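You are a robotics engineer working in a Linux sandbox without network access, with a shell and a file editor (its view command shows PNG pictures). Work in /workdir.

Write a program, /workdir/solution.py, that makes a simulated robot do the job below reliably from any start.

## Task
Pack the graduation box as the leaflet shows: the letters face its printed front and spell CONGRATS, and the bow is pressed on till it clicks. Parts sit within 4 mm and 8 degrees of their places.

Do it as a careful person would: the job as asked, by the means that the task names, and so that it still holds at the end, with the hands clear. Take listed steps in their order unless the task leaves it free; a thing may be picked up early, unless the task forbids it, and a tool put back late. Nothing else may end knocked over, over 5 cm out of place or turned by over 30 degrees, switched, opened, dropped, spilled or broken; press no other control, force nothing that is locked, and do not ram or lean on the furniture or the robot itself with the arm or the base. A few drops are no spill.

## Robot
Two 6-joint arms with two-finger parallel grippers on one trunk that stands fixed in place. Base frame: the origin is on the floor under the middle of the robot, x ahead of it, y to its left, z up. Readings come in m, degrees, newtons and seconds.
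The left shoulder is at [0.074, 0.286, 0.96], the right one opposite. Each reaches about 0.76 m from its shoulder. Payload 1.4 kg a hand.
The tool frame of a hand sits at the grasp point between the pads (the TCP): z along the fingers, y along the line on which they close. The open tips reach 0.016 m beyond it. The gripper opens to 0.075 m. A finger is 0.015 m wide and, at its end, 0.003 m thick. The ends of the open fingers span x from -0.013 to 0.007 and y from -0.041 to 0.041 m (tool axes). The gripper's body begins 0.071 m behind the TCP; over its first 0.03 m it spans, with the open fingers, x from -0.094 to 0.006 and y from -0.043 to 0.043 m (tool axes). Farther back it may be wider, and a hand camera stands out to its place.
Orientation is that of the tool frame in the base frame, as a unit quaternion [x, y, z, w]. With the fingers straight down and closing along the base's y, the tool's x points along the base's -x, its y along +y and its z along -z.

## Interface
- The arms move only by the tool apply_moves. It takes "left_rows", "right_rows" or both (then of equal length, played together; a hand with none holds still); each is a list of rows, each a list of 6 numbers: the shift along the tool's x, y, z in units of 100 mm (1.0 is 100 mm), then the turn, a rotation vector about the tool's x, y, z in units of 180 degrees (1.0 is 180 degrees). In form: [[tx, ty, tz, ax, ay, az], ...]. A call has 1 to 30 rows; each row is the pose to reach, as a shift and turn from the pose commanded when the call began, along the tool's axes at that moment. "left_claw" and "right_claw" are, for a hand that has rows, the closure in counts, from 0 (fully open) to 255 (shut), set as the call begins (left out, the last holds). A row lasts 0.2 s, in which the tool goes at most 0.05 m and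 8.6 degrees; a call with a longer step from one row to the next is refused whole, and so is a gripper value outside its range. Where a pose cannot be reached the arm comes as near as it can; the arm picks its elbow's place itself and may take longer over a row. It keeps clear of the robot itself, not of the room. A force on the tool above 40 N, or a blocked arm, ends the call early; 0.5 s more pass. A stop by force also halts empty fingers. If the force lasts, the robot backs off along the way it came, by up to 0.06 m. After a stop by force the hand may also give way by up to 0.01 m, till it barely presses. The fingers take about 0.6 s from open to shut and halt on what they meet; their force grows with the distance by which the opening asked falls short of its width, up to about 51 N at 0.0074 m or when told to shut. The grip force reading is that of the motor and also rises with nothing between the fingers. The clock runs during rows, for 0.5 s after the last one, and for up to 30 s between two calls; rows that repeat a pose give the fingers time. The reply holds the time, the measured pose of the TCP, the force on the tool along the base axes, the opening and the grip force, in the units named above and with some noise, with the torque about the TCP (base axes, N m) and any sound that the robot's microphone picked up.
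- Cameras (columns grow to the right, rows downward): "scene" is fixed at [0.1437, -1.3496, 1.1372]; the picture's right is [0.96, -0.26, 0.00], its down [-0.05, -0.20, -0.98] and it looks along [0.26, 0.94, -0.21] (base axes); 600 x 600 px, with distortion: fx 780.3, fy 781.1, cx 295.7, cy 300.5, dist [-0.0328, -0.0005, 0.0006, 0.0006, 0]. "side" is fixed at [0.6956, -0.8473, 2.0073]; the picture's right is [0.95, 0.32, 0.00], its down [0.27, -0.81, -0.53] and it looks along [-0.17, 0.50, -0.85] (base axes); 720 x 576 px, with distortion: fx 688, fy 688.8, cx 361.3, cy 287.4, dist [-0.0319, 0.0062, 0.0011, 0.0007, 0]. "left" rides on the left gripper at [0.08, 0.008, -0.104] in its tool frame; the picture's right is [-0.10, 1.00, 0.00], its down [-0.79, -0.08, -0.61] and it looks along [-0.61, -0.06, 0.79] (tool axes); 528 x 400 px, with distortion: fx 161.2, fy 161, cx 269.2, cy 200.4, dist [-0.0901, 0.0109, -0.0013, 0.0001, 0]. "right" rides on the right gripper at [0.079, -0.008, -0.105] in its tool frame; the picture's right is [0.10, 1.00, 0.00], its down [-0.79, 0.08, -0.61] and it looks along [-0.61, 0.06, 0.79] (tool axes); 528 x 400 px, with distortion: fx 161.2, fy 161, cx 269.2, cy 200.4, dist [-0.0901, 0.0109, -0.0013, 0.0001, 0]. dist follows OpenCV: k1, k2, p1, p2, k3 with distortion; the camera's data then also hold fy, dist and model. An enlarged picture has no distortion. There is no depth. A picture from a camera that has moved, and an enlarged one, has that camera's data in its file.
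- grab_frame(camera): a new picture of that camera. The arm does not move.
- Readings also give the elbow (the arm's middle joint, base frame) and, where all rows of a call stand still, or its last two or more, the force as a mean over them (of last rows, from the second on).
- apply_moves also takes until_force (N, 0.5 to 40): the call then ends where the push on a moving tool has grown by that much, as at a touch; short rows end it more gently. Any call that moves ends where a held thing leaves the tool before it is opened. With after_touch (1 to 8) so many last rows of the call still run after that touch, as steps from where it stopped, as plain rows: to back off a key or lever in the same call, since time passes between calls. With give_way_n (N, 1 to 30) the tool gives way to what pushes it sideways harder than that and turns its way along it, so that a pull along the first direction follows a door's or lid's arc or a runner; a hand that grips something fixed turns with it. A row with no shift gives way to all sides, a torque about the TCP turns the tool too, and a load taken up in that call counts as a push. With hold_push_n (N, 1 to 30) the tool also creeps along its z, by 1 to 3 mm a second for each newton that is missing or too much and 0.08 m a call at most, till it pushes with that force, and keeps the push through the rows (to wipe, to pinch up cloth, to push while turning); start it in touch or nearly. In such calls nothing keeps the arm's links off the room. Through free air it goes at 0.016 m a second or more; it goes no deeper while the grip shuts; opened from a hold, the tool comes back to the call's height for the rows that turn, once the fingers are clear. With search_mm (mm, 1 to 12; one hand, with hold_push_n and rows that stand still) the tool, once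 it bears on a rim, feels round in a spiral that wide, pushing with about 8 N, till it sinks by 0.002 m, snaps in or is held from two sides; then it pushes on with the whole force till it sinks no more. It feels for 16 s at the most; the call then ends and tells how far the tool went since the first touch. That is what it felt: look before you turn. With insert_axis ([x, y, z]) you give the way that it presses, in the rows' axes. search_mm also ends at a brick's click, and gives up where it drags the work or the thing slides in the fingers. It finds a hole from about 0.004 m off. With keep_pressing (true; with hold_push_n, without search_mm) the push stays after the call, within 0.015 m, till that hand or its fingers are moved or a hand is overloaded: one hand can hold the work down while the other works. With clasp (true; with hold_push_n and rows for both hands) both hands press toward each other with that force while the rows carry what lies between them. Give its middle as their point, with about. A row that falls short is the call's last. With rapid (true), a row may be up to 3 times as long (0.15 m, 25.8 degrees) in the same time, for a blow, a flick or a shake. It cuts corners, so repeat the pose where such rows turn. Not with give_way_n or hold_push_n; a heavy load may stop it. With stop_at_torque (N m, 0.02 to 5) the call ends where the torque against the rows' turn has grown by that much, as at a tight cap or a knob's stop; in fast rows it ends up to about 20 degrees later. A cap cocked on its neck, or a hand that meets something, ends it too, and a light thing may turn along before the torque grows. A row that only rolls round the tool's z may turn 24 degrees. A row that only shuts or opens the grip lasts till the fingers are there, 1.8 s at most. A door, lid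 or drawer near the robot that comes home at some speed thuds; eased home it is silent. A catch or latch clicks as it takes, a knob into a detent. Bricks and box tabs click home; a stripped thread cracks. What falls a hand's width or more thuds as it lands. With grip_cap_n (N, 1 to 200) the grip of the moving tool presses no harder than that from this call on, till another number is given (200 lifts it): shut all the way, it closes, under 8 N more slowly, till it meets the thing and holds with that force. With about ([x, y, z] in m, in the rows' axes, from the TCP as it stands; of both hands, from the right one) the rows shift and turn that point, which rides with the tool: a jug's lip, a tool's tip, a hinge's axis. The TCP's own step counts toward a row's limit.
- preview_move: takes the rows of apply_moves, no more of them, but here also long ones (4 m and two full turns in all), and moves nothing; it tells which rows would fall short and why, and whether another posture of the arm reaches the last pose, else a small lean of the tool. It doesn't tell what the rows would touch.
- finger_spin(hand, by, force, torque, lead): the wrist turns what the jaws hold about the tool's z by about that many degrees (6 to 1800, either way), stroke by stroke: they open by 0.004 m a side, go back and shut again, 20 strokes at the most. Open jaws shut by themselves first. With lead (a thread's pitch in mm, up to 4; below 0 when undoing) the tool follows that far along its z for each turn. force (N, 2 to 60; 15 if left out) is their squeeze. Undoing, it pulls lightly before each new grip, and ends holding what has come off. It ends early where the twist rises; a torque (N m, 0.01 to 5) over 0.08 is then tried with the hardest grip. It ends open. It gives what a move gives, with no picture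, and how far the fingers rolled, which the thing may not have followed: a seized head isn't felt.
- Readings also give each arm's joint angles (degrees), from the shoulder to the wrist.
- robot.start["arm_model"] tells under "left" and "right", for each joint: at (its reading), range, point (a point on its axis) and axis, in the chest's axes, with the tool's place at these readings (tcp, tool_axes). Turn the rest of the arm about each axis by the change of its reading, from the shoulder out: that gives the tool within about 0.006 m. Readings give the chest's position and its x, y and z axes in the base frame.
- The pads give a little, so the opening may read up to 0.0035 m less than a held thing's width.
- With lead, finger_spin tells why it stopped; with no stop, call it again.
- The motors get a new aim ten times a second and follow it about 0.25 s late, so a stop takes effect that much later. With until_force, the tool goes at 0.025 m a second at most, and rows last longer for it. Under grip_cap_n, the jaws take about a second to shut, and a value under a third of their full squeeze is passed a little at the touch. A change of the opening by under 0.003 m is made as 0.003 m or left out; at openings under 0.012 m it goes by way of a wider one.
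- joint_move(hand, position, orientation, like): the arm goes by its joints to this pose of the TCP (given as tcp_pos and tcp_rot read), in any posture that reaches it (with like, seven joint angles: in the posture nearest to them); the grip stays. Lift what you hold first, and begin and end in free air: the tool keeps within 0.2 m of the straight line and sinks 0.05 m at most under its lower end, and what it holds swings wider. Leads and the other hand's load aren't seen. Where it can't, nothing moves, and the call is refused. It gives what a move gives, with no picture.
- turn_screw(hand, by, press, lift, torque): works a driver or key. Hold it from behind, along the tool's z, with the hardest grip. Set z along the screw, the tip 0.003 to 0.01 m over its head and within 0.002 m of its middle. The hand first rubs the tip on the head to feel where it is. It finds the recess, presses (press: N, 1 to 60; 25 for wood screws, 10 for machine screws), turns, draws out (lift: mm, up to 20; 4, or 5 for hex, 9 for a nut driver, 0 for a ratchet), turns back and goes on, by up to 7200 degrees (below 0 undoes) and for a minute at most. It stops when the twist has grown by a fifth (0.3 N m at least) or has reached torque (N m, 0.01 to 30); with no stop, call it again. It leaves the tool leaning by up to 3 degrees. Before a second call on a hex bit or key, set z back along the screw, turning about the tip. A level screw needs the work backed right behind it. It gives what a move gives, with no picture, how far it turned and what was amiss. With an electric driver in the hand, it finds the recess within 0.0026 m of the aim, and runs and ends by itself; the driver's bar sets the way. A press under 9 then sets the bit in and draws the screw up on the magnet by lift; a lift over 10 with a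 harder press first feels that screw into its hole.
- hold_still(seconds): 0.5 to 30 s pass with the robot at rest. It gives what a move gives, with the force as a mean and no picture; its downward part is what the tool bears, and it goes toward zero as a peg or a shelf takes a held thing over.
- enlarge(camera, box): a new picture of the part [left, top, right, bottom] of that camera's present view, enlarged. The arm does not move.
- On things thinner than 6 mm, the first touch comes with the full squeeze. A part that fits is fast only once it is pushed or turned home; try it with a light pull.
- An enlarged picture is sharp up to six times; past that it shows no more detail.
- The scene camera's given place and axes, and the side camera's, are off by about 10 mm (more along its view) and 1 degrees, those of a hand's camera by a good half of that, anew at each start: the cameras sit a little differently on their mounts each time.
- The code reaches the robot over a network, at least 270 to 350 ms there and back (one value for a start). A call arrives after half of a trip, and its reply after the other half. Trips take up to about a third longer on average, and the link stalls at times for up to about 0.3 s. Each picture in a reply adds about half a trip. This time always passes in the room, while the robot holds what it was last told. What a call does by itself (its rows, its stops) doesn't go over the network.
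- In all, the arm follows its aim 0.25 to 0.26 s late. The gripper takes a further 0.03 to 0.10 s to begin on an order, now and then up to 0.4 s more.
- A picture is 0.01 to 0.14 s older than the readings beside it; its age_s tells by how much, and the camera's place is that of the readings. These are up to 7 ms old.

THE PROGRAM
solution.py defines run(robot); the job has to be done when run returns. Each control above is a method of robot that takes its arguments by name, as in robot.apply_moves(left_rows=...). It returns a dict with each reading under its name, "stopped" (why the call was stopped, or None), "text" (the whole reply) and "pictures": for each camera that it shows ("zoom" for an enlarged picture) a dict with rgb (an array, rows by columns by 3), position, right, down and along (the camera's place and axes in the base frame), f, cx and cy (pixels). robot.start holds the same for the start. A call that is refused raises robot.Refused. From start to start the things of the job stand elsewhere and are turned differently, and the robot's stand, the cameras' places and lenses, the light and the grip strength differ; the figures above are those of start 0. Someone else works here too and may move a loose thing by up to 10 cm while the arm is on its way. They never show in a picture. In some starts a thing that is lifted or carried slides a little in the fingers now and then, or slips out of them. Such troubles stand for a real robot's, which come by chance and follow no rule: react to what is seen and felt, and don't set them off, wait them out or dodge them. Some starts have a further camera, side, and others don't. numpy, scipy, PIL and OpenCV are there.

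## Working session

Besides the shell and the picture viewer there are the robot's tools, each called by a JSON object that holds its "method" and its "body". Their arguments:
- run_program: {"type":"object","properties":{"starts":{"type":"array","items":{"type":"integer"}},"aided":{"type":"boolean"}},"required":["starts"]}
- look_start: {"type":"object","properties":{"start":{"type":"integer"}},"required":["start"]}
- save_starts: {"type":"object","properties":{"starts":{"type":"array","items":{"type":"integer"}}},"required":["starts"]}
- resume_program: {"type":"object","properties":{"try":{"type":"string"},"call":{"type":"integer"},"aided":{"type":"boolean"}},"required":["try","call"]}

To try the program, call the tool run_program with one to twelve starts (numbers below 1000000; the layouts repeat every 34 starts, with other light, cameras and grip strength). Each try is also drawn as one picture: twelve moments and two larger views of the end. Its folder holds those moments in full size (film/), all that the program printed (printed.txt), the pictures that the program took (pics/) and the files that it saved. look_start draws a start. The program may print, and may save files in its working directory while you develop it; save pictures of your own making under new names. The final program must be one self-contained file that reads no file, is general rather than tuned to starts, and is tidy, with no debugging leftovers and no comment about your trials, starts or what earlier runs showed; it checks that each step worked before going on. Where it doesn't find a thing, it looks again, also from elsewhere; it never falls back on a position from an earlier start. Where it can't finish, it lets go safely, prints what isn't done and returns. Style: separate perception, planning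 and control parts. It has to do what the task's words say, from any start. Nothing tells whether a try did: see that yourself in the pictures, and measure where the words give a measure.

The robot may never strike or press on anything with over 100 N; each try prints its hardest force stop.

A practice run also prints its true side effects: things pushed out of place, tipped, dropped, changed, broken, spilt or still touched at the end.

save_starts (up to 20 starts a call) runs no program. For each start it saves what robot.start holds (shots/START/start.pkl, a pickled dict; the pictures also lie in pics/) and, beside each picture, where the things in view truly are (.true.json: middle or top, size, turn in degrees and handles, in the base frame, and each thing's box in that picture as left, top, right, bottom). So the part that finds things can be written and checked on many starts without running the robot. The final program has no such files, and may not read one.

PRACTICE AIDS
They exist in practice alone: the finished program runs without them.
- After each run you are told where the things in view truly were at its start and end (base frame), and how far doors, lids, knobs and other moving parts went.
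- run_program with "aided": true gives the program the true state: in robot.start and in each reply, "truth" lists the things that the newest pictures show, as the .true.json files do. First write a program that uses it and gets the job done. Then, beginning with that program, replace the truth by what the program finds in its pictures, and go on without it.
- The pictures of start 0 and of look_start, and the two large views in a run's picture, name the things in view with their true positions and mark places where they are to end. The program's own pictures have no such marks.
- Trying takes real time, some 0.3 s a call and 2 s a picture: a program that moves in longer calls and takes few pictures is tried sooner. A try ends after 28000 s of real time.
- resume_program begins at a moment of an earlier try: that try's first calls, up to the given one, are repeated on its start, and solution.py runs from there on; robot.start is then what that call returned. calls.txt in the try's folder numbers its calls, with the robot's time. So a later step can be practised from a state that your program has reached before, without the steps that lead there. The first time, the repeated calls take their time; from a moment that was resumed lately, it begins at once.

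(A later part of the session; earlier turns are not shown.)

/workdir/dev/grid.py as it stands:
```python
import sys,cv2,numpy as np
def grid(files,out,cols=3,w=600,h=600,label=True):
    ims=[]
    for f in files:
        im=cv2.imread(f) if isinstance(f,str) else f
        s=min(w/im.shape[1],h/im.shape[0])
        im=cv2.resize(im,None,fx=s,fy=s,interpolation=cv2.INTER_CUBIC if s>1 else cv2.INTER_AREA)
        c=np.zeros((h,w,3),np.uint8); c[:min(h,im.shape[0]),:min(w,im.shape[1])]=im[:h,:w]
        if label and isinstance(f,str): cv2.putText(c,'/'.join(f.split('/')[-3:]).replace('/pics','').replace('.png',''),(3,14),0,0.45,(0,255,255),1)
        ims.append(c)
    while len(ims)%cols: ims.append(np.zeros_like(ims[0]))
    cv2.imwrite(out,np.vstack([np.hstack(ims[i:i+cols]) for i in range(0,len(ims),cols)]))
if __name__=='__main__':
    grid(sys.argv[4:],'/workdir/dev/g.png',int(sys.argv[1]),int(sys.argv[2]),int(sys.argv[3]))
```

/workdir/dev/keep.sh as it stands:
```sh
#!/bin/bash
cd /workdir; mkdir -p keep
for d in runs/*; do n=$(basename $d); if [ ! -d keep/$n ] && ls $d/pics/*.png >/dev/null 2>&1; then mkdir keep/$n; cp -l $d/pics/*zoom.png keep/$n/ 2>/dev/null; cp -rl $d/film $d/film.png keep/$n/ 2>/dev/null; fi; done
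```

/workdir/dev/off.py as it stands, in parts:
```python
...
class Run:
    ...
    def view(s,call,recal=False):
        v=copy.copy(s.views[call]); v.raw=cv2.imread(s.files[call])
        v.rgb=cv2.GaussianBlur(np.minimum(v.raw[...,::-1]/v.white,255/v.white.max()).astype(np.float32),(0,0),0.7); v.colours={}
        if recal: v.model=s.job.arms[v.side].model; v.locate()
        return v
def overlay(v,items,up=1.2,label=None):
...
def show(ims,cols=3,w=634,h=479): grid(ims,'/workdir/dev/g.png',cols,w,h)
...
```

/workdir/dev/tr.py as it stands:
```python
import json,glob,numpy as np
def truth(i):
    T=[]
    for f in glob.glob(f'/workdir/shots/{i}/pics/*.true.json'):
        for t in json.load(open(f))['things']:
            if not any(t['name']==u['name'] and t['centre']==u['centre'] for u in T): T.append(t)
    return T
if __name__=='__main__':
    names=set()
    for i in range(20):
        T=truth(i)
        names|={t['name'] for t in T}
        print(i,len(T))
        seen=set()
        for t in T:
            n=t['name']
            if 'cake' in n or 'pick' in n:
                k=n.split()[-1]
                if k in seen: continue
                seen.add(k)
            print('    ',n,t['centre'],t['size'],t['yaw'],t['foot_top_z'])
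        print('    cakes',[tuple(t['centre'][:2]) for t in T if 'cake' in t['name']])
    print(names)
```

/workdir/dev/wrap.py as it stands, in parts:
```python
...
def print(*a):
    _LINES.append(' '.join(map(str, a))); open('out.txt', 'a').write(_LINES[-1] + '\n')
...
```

```bash
cd /workdir && cat src/30_vision.py src/20_robot.py; cat build.sh dev/wrap.py dev/x7.py
```

```text
# ======================================================================================
# Perception: pictures, edges and the fitting of known shapes
# ======================================================================================

def sample(image, pixels):
    """Interpolated values at an array of pixel positions."""
    flat = np.asarray(pixels, np.float32).reshape(-1, 2)
    grid = np.resize(flat, (len(flat) // 256 + 1, 256, 2)) if len(flat) else np.zeros((1, 1, 2), np.float32)
    values = cv2.remap(image, grid, None, cv2.INTER_LINEAR, borderMode=cv2.BORDER_REPLICATE)
    return values.reshape((-1,) + image.shape[2:])[:len(flat)].reshape(pixels.shape[:-1] + image.shape[2:])


def likeness(rgb, wanted):
    """The same hue, also in the shade. Warm hues lie close together and are told apart more finely."""
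    wanted = np.array(wanted)
    tolerance = np.interp(abs(wrap(hue(wanted) - 20 * DEG)), [30 * DEG, 90 * DEG], [4 * DEG, 14 * DEG])
    same = ramp(np.abs(wrap(hue(rgb) - hue(wanted))), tolerance + 5 * DEG + 0.012 / (rgb.max(-1) + 0.01), tolerance)
    return same * ramp(np.ptp(rgb, axis=-1) / (rgb.max(-1) + 0.02) * wanted.max() / np.ptp(wanted), 0.45, 0.7)


def hull(pixels):
    """Indices of the convex outline, in the order that has the outside on the right."""
    return cv2.convexHull(np.asarray(pixels * 16, np.float32), clockwise=False, returnPoints=False).ravel()


def right_of(directions):
    return directions[..., ::-1] * [1, -1] / (length(directions)[..., None] + 1e-12)


def depth_in(polygon, points):
    """How far inside a convex polygon the points lie."""
    normals = right_of(np.roll(polygon, -1, 0) - polygon)
    return np.min(np.sum(polygon * normals, 1) - points @ normals.T, -1)


class View:
    """An undistorted picture of a hand camera, with colours relative to the table's white."""

    def __init__(self, picture, white, joints, lag, gap, model):
        self.rgb = cv2.GaussianBlur(np.minimum(picture["rgb"] / white, 255 / white.max()).astype(np.float32), (0, 0), 0.7)
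        self.focal, self.centre = picture["f"], np.array([picture["cx"], picture["cy"]])
        self.size = np.array(self.rgb.shape[1::-1])
        self.joints, self.lag, self.gap, self.model = joints, lag, gap, model
        self.colours = {}
        self.locate()

    def locate(self):
        """Takes the camera's place from the arm's model as it now stands."""
        self.pose = self.model.camera(self.joints + self.model.play(self.lag))
        self.hand = self.pose @ inverse(self.model.camera_in_hand)

    def project(self, points):
        local = (points - origin(self.pose)) @ self.pose[:3, :3]
        depth = np.maximum(local[..., 2], 0.005)
        return self.focal * local[..., :2] / depth[..., None] + self.centre, depth

    def colour(self, name):
        """For each pixel, how well it matches a named colour or a given (r, g, b), from 0 to 1."""
        if name not in self.colours:
            self.colours[name] = (COLOURS[name](self.rgb) if name in COLOURS else likeness(self.rgb, name)).astype(np.float32)
        return self.colours[name]

    def contains(self, pixels):
        return np.all((pixels > 3) & (pixels < self.size - 4), -1)

    def mask(self, solids, grow):
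        mask = np.zeros(self.rgb.shape[:2], np.uint8)
        for solid in solids:
            pixels = np.clip(self.project(solid)[0], -4000, 4000)
            cv2.fillConvexPoly(mask, np.round(pixels[hull(pixels)]).astype(np.int32), 1)
        return cv2.dilate(mask, np.ones((2 * grow + 1,) * 2, np.uint8))

    def shows(self, pixels):
        """Whether the pixels are in the picture and not taken up by the hand."""
        if "hand" not in self.colours:
            body = lattice([-0.1, 0.006], [-0.06, 0.06], [-0.042, -0.07])
            solids = [carry(self.hand, solid) for solid in finger_solids(self.gap) + [body]]
            self.colours["hand"] = self.mask(solids, 2 + int(self.focal / 150)).astype(np.float32)
        return self.contains(pixels) & (sample(self.colours["hand"], pixels) < 0.5)


def silhouette(view, pose, solids, covers=(), spacing=4):
    """Points on the joint outline of convex solids, and the outward normals in the picture."""
    outlines = []
    for solid in list(solids) + list(covers):
        solid = part_above(solid, carry(inverse(view.pose) @ pose, solid)[:, 2] - 0.006)
        if len(solid) > 2:
            pixels, depth = view.project(carry(pose, solid))
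            order = hull(pixels)
            outlines.append((solid[order], pixels[order], depth[order]))
    points, normals = [np.zeros((0, 3))], [np.zeros((0, 2))]
    for index, (corners, pixels, depth) in enumerate(outlines[:len(solids)]):
        sides = np.roll(pixels, -1, 0) - pixels
        ends = np.r_[0, np.cumsum(length(sides))]
        along = np.arange(spacing / 2, min(ends[-1], 20000), spacing)
        a = np.searchsorted(ends, along) - 1
        b = (a + 1) % len(corners)
        share = (along - ends[a]) / length(sides)[a]
        spots = pixels[a] + share[:, None] * sides[a]
        keep = view.contains(spots)
        for other, outline in enumerate(outlines):
            if other != index:
                keep &= depth_in(outline[1], spots) < (0.0 if other > index else -0.05)
        share = share * depth[a] / (share * depth[a] + (1 - share) * depth[b])
        points.append((corners[a] + share[:, None] * (corners[b] - corners[a]))[keep])
        normals.append(right_of(sides[a])[keep])
    return np.concatenate(points), np.concatenate(normals)


def picture_normals(view, pose, points, tangents, outward):
    """Normals in the picture of curves in space, on the side to which the outward vectors point."""
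    pixels = view.project(carry(pose, points))[0]
    normals = right_of(view.project(carry(pose, points + 0.1 * MM * tangents))[0] - pixels)
    side = np.sum((view.project(carry(pose, points + 0.1 * MM * outward))[0] - pixels) * normals, 1)
    return normals * np.where(side < 0, -1, 1)[:, None]


def find_edges(view, colour, pixels, normals, reach):
    """Along each normal, the place within reach (pixels) where the colour ends, and if there is one."""
    steps = np.arange(-np.ceil(reach) - 3, np.ceil(reach) + 4)
    profile = sample(view.colour(colour), pixels[:, None] + steps[:, None] * normals[:, None])
    fall = (profile[:, :-6] + profile[:, 1:-5] + profile[:, 2:-4]
            - profile[:, 4:-2] - profile[:, 5:-1] - profile[:, 6:]) / 3
    best = np.argmax(fall - 0.25 * (steps[3:-3] / reach) ** 2, 1)
    offset = steps[3:-3][best]
    steps = np.arange(-3.5, 3.6, 0.5)
    colours = sample(view.rgb, pixels[:, None] + (offset[:, None] + steps)[..., None] * normals[:, None])
    contrast = colours[:, :3].mean(1) - colours[:, -3:].mean(1)
    slope = np.maximum(-np.diff(np.einsum("ntc,nc->nt", colours, contrast), axis=1), 0)
    slope = np.maximum(slope - 0.4 * slope.max(1, keepdims=True), 0) + 1e-12
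    offset = offset + slope @ (steps[:-1] + 0.25) / slope.sum(1)
    return pixels + offset[:, None] * normals, fall[np.arange(len(best)), best] > 0.35


@dataclass
class Fit:
    """A pose, the share of the contour's points that lie on edges, and that share for its ends or its sides alone."""

    pose: np.ndarray
    information: np.ndarray
    support: float
    weakest: float
    points: int

    @property
    def trust(self):
        """A long thing that has been shifted lengthways still fits well at its sides."""
        return min(self.support, self.weakest + 0.2)


def visible_contour(view, shape, pose, blockers):
    for points, normals, colour in shape.contour(view, pose):
        world = carry(pose, points)
        pixels = view.project(world)[0]
        keep = view.contains(pixels) if shape.is_hand else view.shows(pixels)
        for blocker in blockers:
            keep &= ~blocker.hides(origin(view.pose), world)
        if keep.any():
            yield points[keep], normals[keep], colour


def fit_shape(views, shape, pose, spread, reaches, blockers=(), prior=None):
    """Moves the shape onto the edges of the pictures.

    The spread is how far it may differ from the prior, in its own axes. Each of the reaches is
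    one round, in which edges are looked for that far from the shape's contour.
    """
    prior = pose if prior is None else prior
    stiffness = np.diag(1 / np.square(spread))
    for reach in reaches:
        matches = []
        for view in views:
            for points, normals, colour in visible_contour(view, shape, pose, blockers):
                pixels, depth = view.project(carry(pose, points))
                edges, found = find_edges(view, colour, pixels, normals, max(2.5, reach * view.focal / depth.mean()))
                matches.append((view, points, normals, edges, found))
        for _ in range(3):
            information, pull = np.zeros((6, 6)), stiffness @ unscrew(inverse(pose) @ prior)
            outward, close = np.zeros((0, 3)), np.zeros(0, bool)
            for view, points, normals, edges, found in matches:
                pixels, depth = view.project(carry(pose, points))
                zoom = view.focal / depth
                miss = np.sum((edges - pixels) * normals, 1)
                slope = np.c_[normals, -np.sum(normals * (pixels - view.centre), 1) / view.focal] * zoom[:, None]
                slope = slope @ view.pose[:3, :3].T @ pose[:3, :3]
                noise = 0.35 + zoom * reach / 6
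                outward, close = np.r_[outward, slope], np.r_[close, found & (np.abs(miss) < 2 * noise)]
                slope = np.c_[slope, np.cross(points, slope)]
                weight = found * min(1, 40 / (found.sum() + 1)) / (noise ** 2 + miss ** 2)
                information += slope.T @ (weight[:, None] * slope)
                pull += slope.T @ (weight * miss)
            pose = pose @ screw(np.linalg.solve(information + stiffness, pull))
    ends = np.abs(outward[:, 0]) > np.abs(outward[:, 1])
    weakest = min((close[part].sum() + 2) / (part.sum() + 2) for part in (ends, ~ends))
    return Fit(pose, information, close.sum() / max(len(close), 1), weakest, len(close))


def contrast(views, colour, marked, blank, poses):
    """For each pose, the colour's mean at the marked points less that at the blank ones."""
    means = []
    for points in (marked, blank):
        amount, count = 0.0, 0.2 * len(points)
        for view in views:
            pixels = view.project(carry(poses, points))[0]
            seen = view.shows(pixels)
            amount, count = amount + np.sum(seen * sample(view.colour(colour), pixels), -1), count + seen.sum(-1)
        means.append((amount, count - 0.2 * len(points), count))
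    (on, on_count, on_full), (off, off_count, off_full) = means
    trust = np.minimum(on_count / on_full, off_count / off_full)
    return trust * (on / np.maximum(on_count, 1) - off / np.maximum(off_count, 1))


def climb(score, pose, reach, step, yaw_reach, yaw_step):
    """The pose nearby with the best score, from a coarse grid and a finer one."""
    for spans in ((reach, step, yaw_reach, yaw_step), (step, step / 3, yaw_step, yaw_step / 3)):
        shifts, yaws = (np.arange(-span, span + by / 2, by) for span, by in (spans[:2], spans[2:]))
        x, y, yaw = lattice(shifts, shifts, yaws).T
        poses = pose @ upright(x, y, 0, yaw)
        pose = poses[np.argmax(score(poses))]
    return pose


PLAN_CELL = 3 * MM
PLAN_X, PLAN_Y = np.arange(0.1, 1.0, PLAN_CELL), np.arange(-0.8, 0.8, PLAN_CELL)


def plan_map(views, colour, height):
    """Where the views agree that the colour is at this height; one half where none shows anything."""
    points = lattice(PLAN_X, PLAN_Y, [height])
    layers = []
    for view in views:
        pixels = view.project(points)[0]
        ray = points - origin(view.pose)
        seen = view.shows(pixels) & (length(ray[:, :2]) < -1.9 * ray[:, 2])
        layers.append(np.where(seen, sample(view.colour(colour), pixels), np.nan))
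    layers = np.sort(layers, 0)
    lowest = np.take_along_axis(layers, np.isfinite(layers).sum(0, keepdims=True) // 4, 0)
    return np.nan_to_num(lowest, nan=0.5).astype(np.float32).reshape(len(PLAN_X), len(PLAN_Y))


def candidates(views, shape, table, count=1, allowed=None):
    """The places on the table where the shape's pattern shows best, as (score, pose)."""
    plan = plan_map(views, shape.plan_colour, table + shape.plan_height * shape.unit)
    reach = int(1.25 * shape.radius / PLAN_CELL) + 3
    x, y = np.mgrid[-reach:reach + 1, -reach:reach + 1] * PLAN_CELL / shape.unit
    scores = []
    for yaw in shape.plan_yaws:
        inside, outside = shape.pattern(x * np.cos(yaw) + y * np.sin(yaw), y * np.cos(yaw) - x * np.sin(yaw))
        scores.append(cv2.filter2D(plan, -1, (inside / inside.sum() - outside / outside.sum()).astype(np.float32)))
    score, which, spots = np.max(scores, 0).ravel(), np.argmax(scores, 0).ravel(), lattice(PLAN_X, PLAN_Y)
    if allowed:
        score[~allowed(spots)] = -1
    found = []
    for _ in range(count):
        best = np.argmax(score)
        found.append((float(score[best]), upright(*spots[best], table, shape.plan_yaws[which[best]])))
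        score[length(spots - spots[best]) < 0.04] = -1
    return found


class Eye:
    """The camera on one hand."""

    WIDE = (100, 20, 440, 277)
    FINGERS = (180, 150, 360, 286)

    def __init__(self, robot, arm):
        self.robot, self.arm = robot, arm
        first = robot.start["pictures"][arm.side]
        self.lens = first["f"], np.array([first["cx"], first["cy"]]), first["dist"]
        self.size = np.array(first["rgb"].shape[1::-1])
        self.mount = inverse(arm.reading) @ self.stated_pose(first)
        arm.model.mount = arm.model.camera_in_hand = self.mount
        self.tints, self.level = [], 180.0

    @staticmethod
    def stated_pose(picture):
        pose = shift(*picture["position"])
        pose[:3, :3] = Rotation.from_matrix(np.c_[picture["right"], picture["down"], picture["along"]]).as_matrix()
        return pose

    def look(self, box=WIDE):
        picture = self.robot.enlarge(camera=self.arm.side, box=[int(edge) for edge in box])["pictures"]["zoom"]
        joints = self.arm.model.backward(self.stated_pose(picture) @ inverse(self.mount))
        return View(picture, self.white(picture["rgb"]), joints, self.arm.lag, self.arm.gap, self.arm.model)

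    def white(self, rgb):
        """The table's colour in this picture: the camera's tint at the picture's exposure."""
        pixels = cv2.resize(np.asarray(rgb, np.float32), None, fx=0.25, fy=0.25, interpolation=cv2.INTER_AREA).reshape(-1, 3)
        if len(self.tints) < 15:
            usable = pixels[pixels.max(1) < 245]
            bright = np.median(usable[usable.min(1) >= np.percentile(usable.min(1), 70)], 0)
            self.tints.append(bright / bright.mean())
        tint = np.median(self.tints, 0)
        plain = pixels / tint
        plain = plain[(saturation(plain) < 0.05) & (plain.min(1) > 90)]
        if len(plain) > 0.03 * len(pixels):
            self.level = np.percentile(plain.mean(1), 65)
        return (tint * self.level).astype(np.float32)

    def look_at(self, points):
        """A picture that is filled by the points."""
        focal, centre, distortion = self.lens
        local = carry(inverse(self.arm.model.camera(self.arm.joints)), points)
        rays = np.clip(local[:, :2] / np.maximum(local[:, 2:], 0.01), -1.5, 1.5)
        radius = np.sum(rays ** 2, 1, keepdims=True)
        pixels = centre + focal * rays * (1 + distortion[0] * radius + distortion[1] * radius ** 2)
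        low, high = pixels.min(0), pixels.max(0)
        half = self.size / 2 * np.clip(np.max((high - low) / self.size), 1 / 6, 0.68)
        middle = np.clip((low + high) / 2, half, self.size - half)
        return self.look(np.r_[middle - half, middle + half])


# ======================================================================================
# The robot's model
# ======================================================================================

JOINT_LOW = np.array([-140, -70, 24, -83, 8, -112]) * DEG
JOINT_HIGH = np.array([140, 112, 165, 85, 172, 112]) * DEG
UPPER_ARM, FOREARM, FOREARM_OFFSET, WRIST_LINK = 0.264, 0.245, 0.06, 0.074
SHOULDER_OUT = 0.02
FLANGE_TO_TCP = np.array([0.044, 0.0, 0.1663])
FULL_GAP = 0.075
PAD, TIP = np.array([[-2.5, 0, 9.5], [6, 0, 16]]) * MM
CAMERA, CAMERA_RADIUS = np.array([0.09, 0, -0.12]), 0.016

# Sections of a finger in the tool frame (mm): z, x of its back, x of its front, inner y, outer y.
FINGER = np.array([[16, 6, -5, 0, 2.8], [14, 6, -7.3, 0, 3.2], [8, 6, -12.5, 0, 4.25], [0, 6, -19.5, 0.1, 5.7],
                   [-10, 6, -28.4, 0.8, 7.35], [-25, 6.4, -41.5, 1.7, 13.3], [-42, 6.4, -59.2, 2.9, 20.6]]) * MM


def finger_solids(gap):
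    """Both fingers as convex pieces."""
    solids = []
    for side in (1, -1):
        sections = [lattice([back, front], side * (gap / 2 + np.array([inner, outer])), [z])
                    for z, back, front, inner, outer in FINGER]
        solids += [np.r_[a, b] for a, b in zip(sections, sections[1:])]
    return solids


def hand_balls(gap):
    """The fingers without their very tips, the gripper's body and the camera, as centres and radii."""
    fingers = [lattice(np.linspace(back, front, 3), np.array([-1, 1]) * (gap / 2 + outer), [z])
               for z, back, front, _, outer in FINGER[2:]]
    centres = np.concatenate(fingers + [lattice([0.006, -0.044, -0.094], [-0.043, 0, 0.043], [-0.065, -0.1]),
                                        CAMERA + lattice([0], [-0.008, 0.008], [0])])
    return centres, np.r_[np.zeros(len(centres) - 2), CAMERA_RADIUS, CAMERA_RADIUS]


def tool_pose(point, azimuth, tilt):
    """The hand with level jaws and its fingers swung from straight down towards the azimuth."""
    point = np.asarray(point, float)
    return upright(point[..., 0], point[..., 1], point[..., 2], azimuth) @ turn(Y, np.pi - np.asarray(tilt))


def gravity_load(joints):
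    """Torque of the arm's own weight on the shoulder and the elbow."""
    forearm = joints[..., 1] + joints[..., 2]
    elbow = 1.48 * np.sin(forearm + joints[..., 3]) + 4.76 * np.sin(forearm) - 1.34 * np.cos(forearm)
    return np.stack([elbow + 8.0 * np.sin(joints[..., 1]), elbow], -1)


class Kinematics:
    """One arm: its nominal chain, which the readings follow, and the errors found by calibration."""

    MOST_DRIFT = 0.15
    PLAY_WIDTH = np.array([0.25, 3, 3, 1.5, 0.7, 0.7]) * DEG
    BACKLASH = np.array([0.18, 0.22, 0.06, 0.08, 0.18, 0.08]) * DEG

    def __init__(self, side, chest):
        self.sign = 1 if side == "right" else -1
        self.base = np.asarray(chest) + [0.06, -0.3 * self.sign, 0.0]
        self.offsets = np.zeros(6)
        self.flex = np.zeros(2)
        self.drift = np.zeros(6)
        self.backlash = self.BACKLASH
        self.stance = np.eye(4)
        self.mount = np.eye(4)
        self.camera_in_hand = np.eye(4)

    def forward(self, joints):
        q = np.moveaxis(np.asarray(joints), -1, 0)
        return (shift(*self.base) @ turn(Z, self.sign * q[0]) @ shift(SHOULDER_OUT) @ turn(Y, q[1])
                @ shift(z=UPPER_ARM) @ turn(Y, q[2]) @ shift(-FOREARM_OFFSET, 0, FOREARM) @ turn(Y, q[3])
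                @ shift(z=WRIST_LINK) @ turn(X, self.sign * (q[4] - np.pi / 2)) @ turn(Z, self.sign * q[5])
                @ shift(*FLANGE_TO_TCP))

    def backward(self, pose):
        wrist = carry(pose, -FLANGE_TO_TCP) - self.base
        azimuth = np.arctan2(wrist[..., 1], wrist[..., 0])
        local = turn(Z, -azimuth) @ pose
        pitch = np.arctan2(local[..., 0, 2], local[..., 2, 2]) % (2 * np.pi)
        swing = -np.arcsin(np.clip(local[..., 1, 2], -1, 1))
        roll = np.arctan2(local[..., 1, 0], local[..., 1, 1])
        out = length(wrist[..., :2]) - SHOULDER_OUT - WRIST_LINK * np.sin(pitch)
        up = wrist[..., 2] - WRIST_LINK * np.cos(pitch)
        lower = np.hypot(FOREARM_OFFSET, FOREARM)
        bend = np.arccos(np.clip((out ** 2 + up ** 2 - UPPER_ARM ** 2 - lower ** 2) / (2 * UPPER_ARM * lower), -1, 1))
        shoulder = np.arctan2(out, up) - np.arctan2(lower * np.sin(bend), UPPER_ARM + lower * np.cos(bend))
        elbow = bend + np.arctan2(FOREARM_OFFSET, FOREARM)
        return np.stack([self.sign * azimuth, shoulder, elbow, pitch - shoulder - elbow,
                         np.pi / 2 + self.sign * swing, self.sign * roll], -1)

    def play(self, lag):
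        """How far the links trail the motors, for the lag of the motors behind their commands."""
        return -self.backlash * np.tanh(lag / self.PLAY_WIDTH)

    def error(self, joints):
        """True minus read joint angles: offsets, sag, and a drift of the hand that the joints make up to a limit."""
        small, pose = 1e-4, self.forward(joints)
        pose[..., :3, :3] = Rotation.from_rotvec(small * self.drift[3:]).as_matrix() @ pose[..., :3, :3]
        pose[..., :3, 3] += small * self.drift[:3]
        drift = wrap(self.backward(pose) - joints) / small
        error = self.offsets + drift / np.maximum(1, np.abs(drift).max(-1, keepdims=True) / self.MOST_DRIFT)
        error[..., 1:3] += self.flex * gravity_load(joints)
        return error

    def camera(self, joints):
        return self.stance @ self.forward(joints + self.error(joints)) @ self.mount

    def hand(self, joints):
        """Where the fingers truly are at these joint angles."""
        return self.camera(joints) @ inverse(self.camera_in_hand)

    def joints(self, hand, rounds=8):
        """The joint angles that put the fingers there; outside the limits if it is out of reach."""
        true = self.backward(inverse(self.stance) @ hand @ (self.camera_in_hand @ inverse(self.mount)))
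        joints = true - self.offsets
        for _ in range(rounds):
            joints = true - self.error(np.clip(joints, JOINT_LOW, JOINT_HIGH))
        joints[..., 2] = np.where(true[..., 2] < JOINT_LOW[2] - 3 * DEG, true[..., 2], joints[..., 2])
        return joints

    def margin(self, hand):
        """Angle to the nearest joint limit; negative out of reach."""
        joints = self.joints(hand, 2)
        return np.minimum(joints - JOINT_LOW, JOINT_HIGH - joints).min(-1)

    def azimuth(self, point):
        return np.arctan2(point[..., 1] - self.base[1], point[..., 0] - self.base[0])

    def jacobian(self, joints, point):
        """Motion of a point of the hand, and turn of the hand, for each joint (base axes)."""
        step = 1e-4
        here, there = self.hand(joints), self.hand(joints + step * np.eye(6))
        return np.c_[carry(there, point) - carry(here, point), unscrew(there @ inverse(here))[:, 3:]].T / step
#!/bin/bash
# build.sh [experiment [snapshot.pkl]]: with an experiment file the development wrapper is added
cd /workdir
if [ -n "$1" ]; then cat src/[0-8]*.py dev/wrap.py dev/$1.py > solution.py; else cat src/*.py | grep -Ev '^\s*(if fit: )?note\(' > solution.py; fi
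if [ -n "$2" ]; then python3 -c "
import sys,zlib,base64,re
f=sys.argv[1]; print('SNAP_N =',re.findall(r'job(\d+)',f)[0]); print('SNAP =',repr(base64.b85encode(zlib.compress(open(f,'rb').read())).decode()))" $2 >> solution.py; fi
python3 -m py_compile solution.py


# ---------------- development wrapper ----------------
import pickle as _pk, time as _time, copy as _copy
class Spy:
    def __init__(s, robot):
        s._r = robot; s.start = robot.start; s.Refused = robot.Refused; s.n = 0; s.log = []
    def __getattr__(s, name):
        if name.startswith('__'): raise AttributeError(name)
        def call(**kw):
            s.n += 1
            r = getattr(s._r, name)(**kw)
            e = {k: v for k, v in r.items() if k != 'pictures'}
            if r.get('pictures'): e['cam'] = {k: v for k, v in r['pictures']['zoom'].items() if k != 'rgb'}
            s.log.append((s.n, name, kw, e))
            extra = [l for l in r['text'].split('\n') if not l.startswith(('clock', 'left', 'right', 'chest'))] if name != 'enlarge' else []
            if r.get('stopped') or extra: print('  [%d] STOPPED %s' % (s.n, [x[:70] for x in extra]))
            if (r.get('stopped') or extra) and any(np.any(v) for k, v in kw.items() if 'rows' in k): _b.print('[%d] %s' % (s.n, str(r['stopped'] or extra).split(': ')[-1][:22]), end='; ')
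            return r
        return call
class _P(_pk.Pickler):
    def persistent_id(s, o): return 'robot' if isinstance(o, Spy) else None
    def reducer_override(s, o):
        if isinstance(o, type) and o.__name__ in globals() and globals()[o.__name__] is o and o.__module__ == Spy.__module__:
            return eval, ("__import__('builtins')._G['%s']" % o.__name__,)
        if isinstance(o, View):
            d = dict(o.__dict__); d['rgb'] = None; d['colours'] = {}
            return object.__new__, (View,), d
        return NotImplemented
import builtins as _b; _b._G = globals()
def dump(o, name):
    with open(name, 'wb') as f: _P(f).dump(o)
def undump(name, robot=None):
    u = type('U', (_pk.Unpickler,), dict(persistent_load=lambda s, p: robot))(open(name, 'rb')); return u.load()
VIEWS = []
_look = Eye.look
def _look2(self, box=Eye.WIDE):
    v = _look(self, box); v.call = self.robot.n; v.side = self.arm.side; v.white = (np.median(self.tints, 0) * self.level).astype(np.float32)
    c = _copy.copy(v); c.rgb = None; c.colours = {}; VIEWS.append(c); return v
Eye.look = _look2
MOVES = []
_follow = Arm.follow
def _follow2(self, path, free=True, **o):
    q0 = self.joints; r = _follow(self, path, free, **o)
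    MOVES.append(dict(call=self.robot.n, side=self.side, q0=q0, goal=np.array(path[-1]), q=self.joints, cmd=self.command, free=free, stopped=r)); return r
Arm.follow = _follow2
def finish(spy):
    dump(dict(views=VIEWS, moves=MOVES, log=spy.log), 'log.pkl')
NOTES = []
def _truth(spy, thing):
    col = dict(zip(LETTERS, 'red orange yellow green teal blue purple pink'.split()))
    nm = col[thing.name[-1]] + ' letter' if thing.name.startswith('pick') else thing.name.replace(' cake', ' bite')
    T = [t for t in spy.log[-1][3].get('truth', []) if nm in t['name']]
    return min(T, key=lambda t: length(np.array(t['centre']) - thing.middle)) if T else None
def note(kind, thing, a, b):
    spy = _b._SPY; f = lambda v: ' '.join('%5.1f' % x for x in v)
    if isinstance(b, Fit):
        d = unscrew(b.pose @ inverse(thing.pose)); d[:3] = origin(b.pose) - origin(thing.pose)
        t = _truth(spy, thing); e = ''
        if t: e = ' | truth ' + f((carry(b.pose, [0, 0, (t['foot_top_z'][1] - t['foot_top_z'][0]) / 2]) - t['centre']) / MM) + ' yaw %.1f' % (wrap(heading(b.pose) - t['yaw'] * DEG - np.pi / 2, np.pi / 4 if 'cake' in thing.name else np.pi) / DEG)
        NOTES.append(dict(kind=kind, name=thing.name, shape=thing.shape, before=thing.pose.copy(), fit=b, calls=[v.call for v in a], truth=t, blockers=[(o.shape, o.pose.copy()) for o in _b._JOB.scene.others(thing)]))
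        print('[%d] %-7s %-10s sup %.2f n %3d d %s | %s%s' % (spy.n, kind, thing.name[:10], b.support, b.points, f(d[:3] / MM), f(d[3:] / DEG), e))
    elif kind == 'miss': print('[%d] miss    %-10s max %.1f z %s' % (spy.n, thing.name[:10], length(a[:, :2]).max() / MM, f([a[:, 2].min() / MM, a[:, 2].max() / MM]))); NOTES.append(dict(kind=kind, name=thing.name, call=spy.n, miss=a))
    elif kind == 'stand':
        t = _truth(spy, thing); B = _truth(spy, _b._JOB.scene.box); e = ''
        if t and B: e = 'truth ' + f(carry(inverse(upright(*B['centre'], B['yaw'] * DEG)), t['centre'])[:2] / MM - np.array(SLOTS[LETTERS.index(thing.name[-1])]) * max(B['size']) / .278) + ' tilt %d' % t['tilt']
        print('[%d] stand   %-10s %s yaw %.1f %s' % (spy.n, thing.name, f(carry(inverse(a), b)[:2] / MM), wrap(heading(thing.pose) - heading(a), np.pi) / DEG, e))
    elif kind == 'lost': print('[%d] LOST %s' % (spy.n, thing.name)); _b.print('[%d] lost %s' % (spy.n, thing.name), end='; ')
    elif kind == 'move': print('==', thing.name, a.side, 'tilt %d cost %.1f' % (round((np.pi - lean(a.grasp)) / DEG), a.cost))
    elif kind == 'result':
        m = inverse(a.pose) @ thing.pose; print('[%d] result  %-10s %s yaw %.1f %s' % (spy.n, thing.name[:10], f(origin(m) / MM), wrap(heading(m), np.pi) / DEG, a.holds(thing))); snapshot(spy, _b._JOB)
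    else:
        p = PAD; az = b.model.azimuth(origin(a)); d = turn(Z, -az)[:3, :3] @ (carry(b.pose, p) - carry(a, p)); r = turn(Z, -az)[:3, :3] @ unscrew(b.pose @ inverse(a))[3:]
        NOTES.append(dict(kind=kind, name=thing.name, d=d, r=r, call=spy.n, joints=b.joints, gap=b.gap))
        print('[%d] %-7s %-10s err %s | %s gap %.1f grip %.1f F %s J3 %d' % (spy.n, kind, thing.name[:10], f(d / MM), f(r / DEG), b.gap / MM, b.reply[b.side + '_gripper_force'], f(b.reply[b.side + '_force']), b.joints[2] / DEG))
def finish(spy):
    dump(dict(views=VIEWS, moves=MOVES, log=spy.log, notes=NOTES), 'log.pkl')
def snapshot(spy, job):
    dump(job, 'job%d.pkl' % spy.n)
_LINES = []
def print(*a):
    _LINES.append(' '.join(map(str, a))); open('out.txt', 'a').write(_LINES[-1] + '\n')
def resume(robot):
    """Continues from a snapshot if this is a resumed try."""
    spy = _b._SPY = Spy(robot); np.set_printoptions(precision=1, suppress=True, linewidth=170)
    if robot.start['clock'] > 1:
        import io, base64, zlib
        u = type('U', (_pk.Unpickler,), dict(persistent_load=lambda s, p: spy))(io.BytesIO(zlib.decompress(base64.b85decode(SNAP)))); job = u.load(); spy.n = SNAP_N
        for arm in job.arms.values(): arm.note(robot.start); arm.__dict__.setdefault('weight', 0.0)
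        _b._JOB = job
        for t in job.scene.things: t.shape.__init__(t.shape.unit / MM, *([t.name[-1], t.shape.colour] if isinstance(t.shape, Pick) else []))
    else:
        job = _b._JOB = Job(spy); job.calibrate(); snapshot(spy, job)
    return spy, job
def run(robot):
    import traceback
    try: spy, job = resume(robot); job.pack()
    except Trouble as e: _b.print('TROUBLE', e)
    except Exception as e: print(traceback.format_exc()); _b.print('CRASH', repr(e)[:100])
    finally: finish(_b._SPY)
```

```bash
cd /workdir && cat dev/o.sh dev/ed.py dev/chk.py dev/vv.py; cat src/10_geometry.py | head -40; dev/o.sh 44 7 930 980
```

```text
#!/bin/bash
# o.sh run start from to
awk -v a=$3 -v b=$4 '{ if (match($0,/\[[0-9]+\]/)) n=substr($0,RSTART+1,RLENGTH-2)+0; if (n>=a && n<=b) print }' /workdir/runs/$(printf %03d $1)_start$2/out.txt | sed -E 's/ +/ /g; s/stopped in row//; s/; the comma.*//' | cut -c1-${5:-120}

def sub(p, *pairs):
    p='/workdir/src/'+p if '/' not in p else p
    s=open(p).read()
    for a,b in pairs:
        assert s.count(a)==1, (p,a,s.count(a))
        s=s.replace(a,b)
    open(p,'w').write(s)
def cut(p,a,b,new):
    p='/workdir/src/'+p if '/' not in p else p
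    s=open(p).read(); i=s.index(a); j=s.index(b,i+1) if b else len(s)
    open(p,'w').write(s[:i]+new+s[j:])
# chk.py run : end state of all its starts from the truth, and a digest
from off import *
import re
def judge(T):
    P=lambda t: upright(*t['centre'],t['yaw']*DEG)
    B=[t for t in T if 'box' in t['name']][0]; s=max(B['size'])/.278; z0=B['foot_top_z'][0]; I=inverse(upright(*B['centre'][:2],z0,B['yaw']*DEG)); out=[]; bad=[]
    cols='red orange yellow green teal blue'.split(); w={}
    for t in T:
        p=carry(I,t['centre'])/MM; n=t['name']; y=abs(wrap((t['yaw']-B['yaw'])*DEG,np.pi))/DEG
        if 'insert' in n: k,g='ins',[0,0,21*s]
        elif 'cake' in n:
            i=np.argmin(length(np.array(SLOTS)*s-p[:2])); k,g,y='cake',np.r_[SLOTS[i],23.7]*s,0
            if not n.startswith(FLAVOURS[i]): bad.append('flavour')
        elif 'pick' in n: k,g='pick',np.r_[SLOTS[cols.index(n.split()[0])],50.7]*s
        else: continue
        e=length(p-g); w.setdefault(k,[]).append((e,y,t.get('tilt',0)))
        if e>4 or y>8 or t.get('tilt',0)>5: bad.append('%s %.1f/%d/%d'%(n[:6],e,y,t.get('tilt',0)))
    return 's %.3f '%s+' '.join('%s %.1f/%d'%(k,*np.max(v,0)[:2]) for k,v in w.items())+(' BAD '+','.join(bad[:3]) if bad else '')
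if __name__=='__main__':
  for n in sys.argv[1:]:
    for d in sorted(glob.glob('/workdir/runs/%03d_*'%int(n)),key=lambda d:int(d.split('start')[1])):
        L=undump(d+'/log.pkl')['log']; T={}
        full=[e[3]['truth'] for e in L if len(e[3].get('truth',[]))>=16]
        o=open(d+'/out.txt').read() if os.path.exists(d+'/out.txt') else ''
        print(d.split('_')[-1],'calls',len(L),'moves',o.count('\n=='),'fails',re.findall(r'\[(\d+)\] result.*False',o),'snap' in o,judge(full[-1]) if full else '')
# vv.py run cols start:call ... : overlays of noted fits, found edge points green, missing red
from off import *
n=int(sys.argv[1]); cols=int(sys.argv[2]); up=1.2 if cols<4 else 0.9; ims=[]; Rs={}
for a in sys.argv[3:]:
    st,c=map(int,a.split(':')); R=Rs[st]=Rs.get(st) or Run(n,st)
    ns=[x for x in R.notes if 'calls' in x and x['calls'][-1]==c]; v=R.view(c); items=[]; lab=a
    for x in ns[-1:]:
        pose=x['fit'].pose; bl=[Thing('',s,p) for s,p in x['blockers']]; lab+=' %s %.2f %.2f'%(x['kind'],x['fit'].support,getattr(x['fit'],'weakest',0))
        if isinstance(x['shape'],Box) and not any(isinstance(b.shape,Lid) and apart(b.pose,pose)<0.1 for b in bl): x['shape']=Box(x['shape'].unit/MM)
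        for p,nn,col in visible_contour(v,x['shape'],pose,bl):
            px,d=v.project(carry(pose,p)); e,f=find_edges(v,col,px,nn,max(2.5,MM*v.focal/d.mean())); f&=length(e-px)<2*(0.35+v.focal/d*MM/6)
            items+=[(p[f],pose,(0,255,0)),(p[~f],pose,(0,0,255))]
    ims.append(overlay(v,items,up,lab))
show(ims,cols,int(528*up),int(400*up))
"""Packs the graduation cake box: insert, cakes, letter picks, lid and bow."""
import itertools
from dataclasses import dataclass, replace

import cv2
import numpy as np
from scipy.optimize import least_squares, linear_sum_assignment
from scipy.spatial import ConvexHull
from scipy.spatial.transform import Rotation

MM = 0.001
DEG = np.pi / 180
X, Y, Z = range(3)


class Trouble(Exception):
    """A step did not work as planned."""


class Stopped(Trouble):
    """The robot has ended a move early."""


class Lost(Trouble):
    """A thing is not where it was thought to be."""

    def __init__(self, thing):
        super().__init__(f"the {thing.name} is not where it was")
        self.thing = thing


# ======================================================================================
# Geometry. Poses are 4 x 4 matrices, or stacks of them.
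# ======================================================================================

def turn(axis, angle):
    angle = np.asarray(angle, float)
    pose = np.zeros(angle.shape + (4, 4)) + np.eye(4)
    i, j = (axis + 1) % 3, (axis + 2) % 3
    pose[..., i, i] = pose[..., j, j] = np.cos(angle)
[931] hold pick R sup 0.96 n 68 d -0.2 -1.0 0.3 | -1.7 0.4 0.2 | truth 1.4 1.4 -3.2 yaw -89.5
[931] locate lemon cake sup 0.74 n 80 d 0.6 -1.4 -1.0 | -0.1 -0.3 -1.2 | truth 1.8 1.6 -3.9 yaw 21.4
[931] miss pick R max 0.6 z 1.3 1.3
[934] locate pick R sup 1.00 n 126 d 0.5 -0.0 1.8 | 0.3 -0.1 -0.3 | truth 0.8 1.7 -2.0 yaw -89.8
[934] result pick R 0.1 0.1 1.8 yaw -0.1 True
== pick A right tilt 24 cost 1.2
[938] locate pick A sup 0.98 n 108 d -1.2 3.1 0.1 | 0.4 -0.3 -0.0 | truth 2.1 0.4 -1.7 yaw 90.0
[940] locate pick A sup 0.96 n 136 d -0.4 0.7 0.1 | 0.5 -0.2 0.1 | truth 1.6 0.8 -1.6 yaw -90.0
[942] down pick A err -0.3 0.2 0.1 | 0.1 0.0 0.3 gap 44.1 grip 0.1 F 0.0 0.8 1.1 J3 117
[944] locate pick A sup 0.96 n 134 d 0.3 0.1 -0.4 | 0.2 -0.4 0.6 | truth 1.7 0.8 -2.1 yaw -89.4
[945] gripped pick A err -0.2 -0.1 0.4 | 0.2 -0.0 -0.8 gap 26.7 grip 16.0 F -1.2 0.3 1.1 J3 117
[950] hold pick A sup 0.61 n 110 d -0.1 -0.2 0.4 | 0.0 -0.2 -0.6 | truth 0.5 2.2 -1.5 yaw -89.4
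[951] locate red velvet sup 0.68 n 230 d 0.6 -0.3 1.1 | 0.1 -0.1 0.1 | truth 0.8 2.3 -1.8 yaw -22.3
[951] miss pick A max 1.7 z 48.5 48.5
[952] hover pick A err 1.0 -1.4 0.9 | -0.3 0.1 -0.3 gap 26.7 grip 15.8 F -0.7 0.3 0.9 J3 63
[954] hold pick A sup 0.71 n 110 d -0.7 -0.6 0.0 | -1.4 1.7 -0.7 | truth 0.6 1.1 -2.2 yaw -89.5
[955] locate red velvet sup 0.60 n 231 d -0.3 -0.9 -0.3 | 0.1 -0.2 -0.2 | truth 0.5 1.4 -2.1 yaw 22.5
[955] miss pick A max 1.6 z 0.6 0.6
[956] seated pick A err -0.6 -1.1 -0.2 | -0.0 0.3 -0.3 gap 26.7 grip 16.1 F 3.2 1.7 -1.0 J3 72
[958] hold pick A sup 1.00 n 70 d -0.2 -0.1 0.4 | 0.1 -0.0 -0.5 | truth 0.4 1.1 -1.9 yaw -89.6
[958] locate red velvet sup 0.66 n 113 d 1.3 -0.1 -1.6 | -0.4 0.2 -0.6 | truth 2.0 1.4 -3.7 yaw 21.9
[958] miss pick A max 1.0 z 1.8 1.8
[961] locate pick A sup 0.99 n 130 d 0.5 -0.2 2.0 | 1.1 -4.2 -0.2 | truth 0.6 1.1 -1.6 yaw -89.8
[961] result pick A 0.6 3.4 1.9 yaw -0.1 True
== pick T right tilt 24 cost 1.2
[965] locate pick T sup 0.97 n 110 d -1.0 1.5 0.5 | 0.4 -0.2 -0.1
[967] locate pick T sup 1.00 n 135 d 0.1 -0.1 0.0 | -0.0 -0.1 -0.1
[969] down pick T err -0.7 -0.8 -0.1 | -0.2 0.1 -0.0 gap 43.8 grip 0.1 F -0.2 1.0 1.4 J3 117
[971] locate pick T sup 0.97 n 134 d -0.2 -1.0 -0.3 | -0.1 -0.5 0.7
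[972] gripped pick T err -0.0 0.4 0.1 | 0.0 0.1 -0.7 gap 27.2 grip 8.4 F -1.0 0.5 -0.2 J3 117
 [974] STOPPED ['heard: thud', ' 6 (right hand): the held thing left the tool
[975] LOST pick T
Traceback (most recent call last):
 File "solution.py", line 2320, in run
 try: spy, job = resume(robot); job.pack()
 ~~~~~~~~^^
 File "solution.py", line 2217, in pack
 self.place(pick, self.seat(cake, 0, 0, Cake.HOLE_FLOOR, 20))
 ~~~~~~~~~~^^^^^^^^^^^^^^^^^^^^^^^^^^^^^^^^^^^^^^^^^^^^^^^^^^
 File "solution.py", line 2163, in place
 self.persist(self.bring, thing, seat)
 ~~~~~~~~~~~~^^^^^^^^^^^^^^^^^^^^^^^^^
 File "solution.py", line 2097, in persist
 self.mend(troubles.pop())
 ~~~~~~~~~^^^^^^^^^^^^^^^^
 File "solution.py", line 2110, in mend
 self.hand(min(free, key=lambda side: length(self.arms[side].model.base - trouble.thing.middle))).search(self.scene.land
 ~~~~~~~~~~~~~~~~~~~~~~~~~~~~~~~~~~~~~~~~~~~~~~~~~~~~~~~~~~~~~~~~~~~~~~~~~~~~~~~~~~~~~~~~~~~~~~~~~~~~~~~^^^^^^^^^^^^^^^^
 File "solution.py", line 1883, in search
 for pose in self.scene.guesses(thing, self.eye.look_at(spot + circle(0.12 + thing.shape.radius, 0))):
 ~~~~~~~~~~~~~~~~~~^^^^^^^^^^^^^^^^^^^^^^^^^^^^^^^^^^^^^^^^^^^^^^^^^^^^^^^^^^^^^^^^^^^^^^
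 File "solution.py", line 1231, in guesses
 found = candidates([view], thing.shape, thing.level, 3, lambda spots: clear(spots) & (depth_in(self.outline, spots) > 0
 File "solution.py", line 893, in candidates
 plan = plan_map(views, shape.plan_colour, table + shape.plan_height * shape.unit)
 File "solution.py", line 885, in plan_map
 layers.append(np.where(seen, sample(view.colour(colour), pixels), np.nan))
 ~~~~~~~~~~~^^^^^^^^
 File "solution.py", line 710, in colour
 self.colours[name] = (COLOURS[name](self.rgb) if name in COLOURS else likeness(self.rgb, name)).astype(np.float32)
 ~~~~~~~~^^^^^^^^^^^^^^^^
 File "solution.py", line 666, in likeness
 tolerance = np.interp(abs(wrap(hue(wanted) - 20 * DEG)), [30 * DEG, 90 * DEG], [4 * DEG, 14 * DEG])
 ~~~^^^^^^^^
 File "solution.py", line 310, in hue
 return np.arctan2(np.sqrt(3) * (rgb[..., 1] - rgb[..., 2]), 2 * rgb[..., 0] - rgb[..., 1] - rgb[..., 2])
 ~~~^^^^^^^^
IndexError: too many indices for array: array is 0-dimensional, but 1 were indexed
```

```bash
cd /workdir && ls runs/044_start7 | head -20; ls runs/044_start7/film; tail -5 runs/044_start7/calls.txt | cut -c1-400; cat dev/off.py
```

```text
calls.txt
film
film.png
job221.pkl
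job279.pkl
job310.pkl
job338.pkl
job368.pkl
job396.pkl
job736.pkl
job764.pkl
job793.pkl
job825.pkl
job84.pkl
job857.pkl
job907.pkl
job934.pkl
job961.pkl
log.pkl
out.txt
00_0s.png
01_51s.png
02_109s.png
03_187s.png
04_298s.png
05_466s.png
06_644s.png
07_837s.png
08_1042s.png
09_1291s.png
10_1598s.png
11_1964s.png
975 1957.6 s apply_moves
976 1960.2 s apply_moves
977 1961.2 s joint_move
978 1963.1 s apply_moves
979 1963.5 s enlarge
# offline helpers: loads the current sources and a run's views
import glob,os,sys,numpy as np,cv2,copy,time
exec(''.join(open(f).read() for f in sorted(glob.glob('/workdir/src/[0-8]*.py')))+open('/workdir/dev/wrap.py').read())
sys.path.insert(0,'/workdir/dev'); os.system('/workdir/dev/keep.sh')
from grid import grid
from tr import truth
np.set_printoptions(precision=3,suppress=True,linewidth=170)
def rundir(n,st): return '/workdir/runs/%03d_start%d'%(n,st)
class Run:
    def __init__(s,n,st):
        s.d=rundir(n,st); s.st=st; L=undump(s.d+'/log.pkl'); s.views={v.call:v for v in L['views']}; s.moves=L['moves']; s.log=L['log']; s.notes=L.get('notes')
        s.files=sorted([f for f in glob.glob(s.d.replace('/runs/','/keep/')+'/*_zoom.png')],key=lambda f:int(os.path.basename(f).split('_')[0]))
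        s.files=dict(zip(sorted(s.views),s.files[-len(s.views):]))
        s.job=undump(s.d+'/job.pkl') if os.path.exists(s.d+'/job.pkl') else None
    def view(s,call,recal=False):
        v=copy.copy(s.views[call]); v.raw=cv2.imread(s.files[call])
        v.rgb=cv2.GaussianBlur(np.minimum(v.raw[...,::-1]/v.white,255/v.white.max()).astype(np.float32),(0,0),0.7); v.colours={}
        if recal: v.model=s.job.arms[v.side].model; v.locate()
        return v
def overlay(v,items,up=1.2,label=None):
    im=cv2.resize(v.raw,None,fx=up,fy=up,interpolation=cv2.INTER_CUBIC)
    for it in items:
        shape,pose=it[:2]; col=it[2] if len(it)>2 else (0,0,255)
        for p,n,c in (visible_contour(v,shape,pose,()) if hasattr(shape,'contour') else [(shape,0,0)]):
            for q in v.project(carry(pose,p))[0]:
                if abs(q).max()<3000: cv2.circle(im,tuple(np.round((q+0.5)*up*4-2).astype(int)),3,col,-1,cv2.LINE_AA,2)
    cv2.putText(im,label or '%d %s'%(v.call,v.side),(3,14),0,0.5,(0,255,255),1)
    return im
def show(ims,cols=3,w=634,h=479): grid(ims,'/workdir/dev/g.png',cols,w,h)
SETS=sorted([(22,15),(22,17),(22,3),(22,14),(21,1),(21,7)]+[(24,i) for i in (0,2,4,5,6,8,9,10,11,12)],key=lambda x:x[1])
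def survey(n,st):
    R=Run(n,st); return R,[R.view(v.call,True) for v in R.job.views],R.job.calibration
def survey(n,st):
    R=Run(n,st); f=sorted(glob.glob(R.d+'/job*.pkl'),key=os.path.getmtime)[0]; R.job=undump(f); return R,[R.view(v.call,True) for v in R.job.views],R.job.calibration
del print
```

View /workdir/runs/044_start7/film.png

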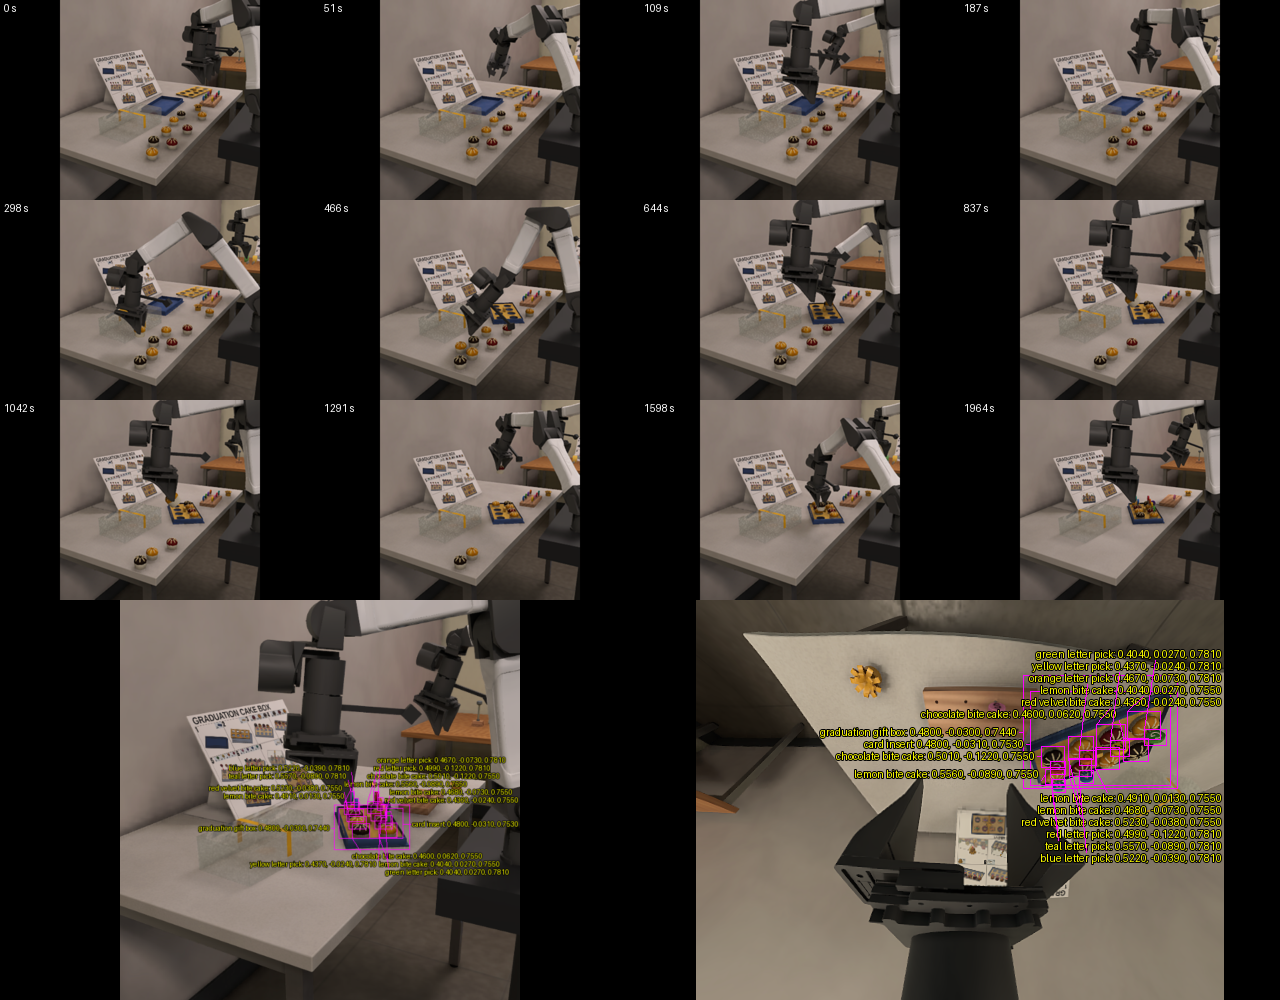

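```bash
cd /workdir/dev && cat keep.sh; du -sh ../keep ../runs; df -h /workdir | tail -1; nproc; cat > t70.py <<'E'
from off import *
R=Run(44,7)
for e in R.log[968:980]:
    print(e[0],e[1],{k:(len(v) if 'rows' in k else v) for k,v in e[2].items()},e[3]['clock'],e[3].get('right_tcp_pos'),e[3].get('right_finger_gap'),e[3].get('right_gripper_force'),e[3].get('stopped'))
print(R.log[973][3]['text'])
show([overlay(R.view(c),[],1.5) for c in (971,979)],2,792,600)
E
python3 t70.py
```

```text
#!/bin/bash
cd /workdir; mkdir -p keep
for d in runs/*; do n=$(basename $d); if [ ! -d keep/$n ] && ls $d/pics/*.png >/dev/null 2>&1; then mkdir keep/$n; cp -l $d/pics/*zoom.png keep/$n/ 2>/dev/null; cp -rl $d/film $d/film.png keep/$n/ 2>/dev/null; fi; done
1.5G	../keep
362M	../runs
/dev/vda        252G  5.0G   77G   7% /
2
969 apply_moves {'right_rows': 5} 1946.3 [0.4431, -0.3195, 0.774] 0.0438 0.1 None
970 apply_moves {'right_rows': 2} 1947.6 [0.4434, -0.3194, 0.7743] 0.0438 0.0 NoneTraceback (most recent call last):
  File "/workdir/dev/t70.py", line 4, in <module>
    print(e[0],e[1],{k:(len(v) if 'rows' in k else v) for k,v in e[2].items()},e[3]['clock'],e[3].get('right_tcp_pos'),e[3].get('right_finger_gap'),e[3].get('right_gripper_force'),e[3].get('stopped'))
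                                                                               ~~~~^^^^^^^^^
KeyError: 'clock'
```

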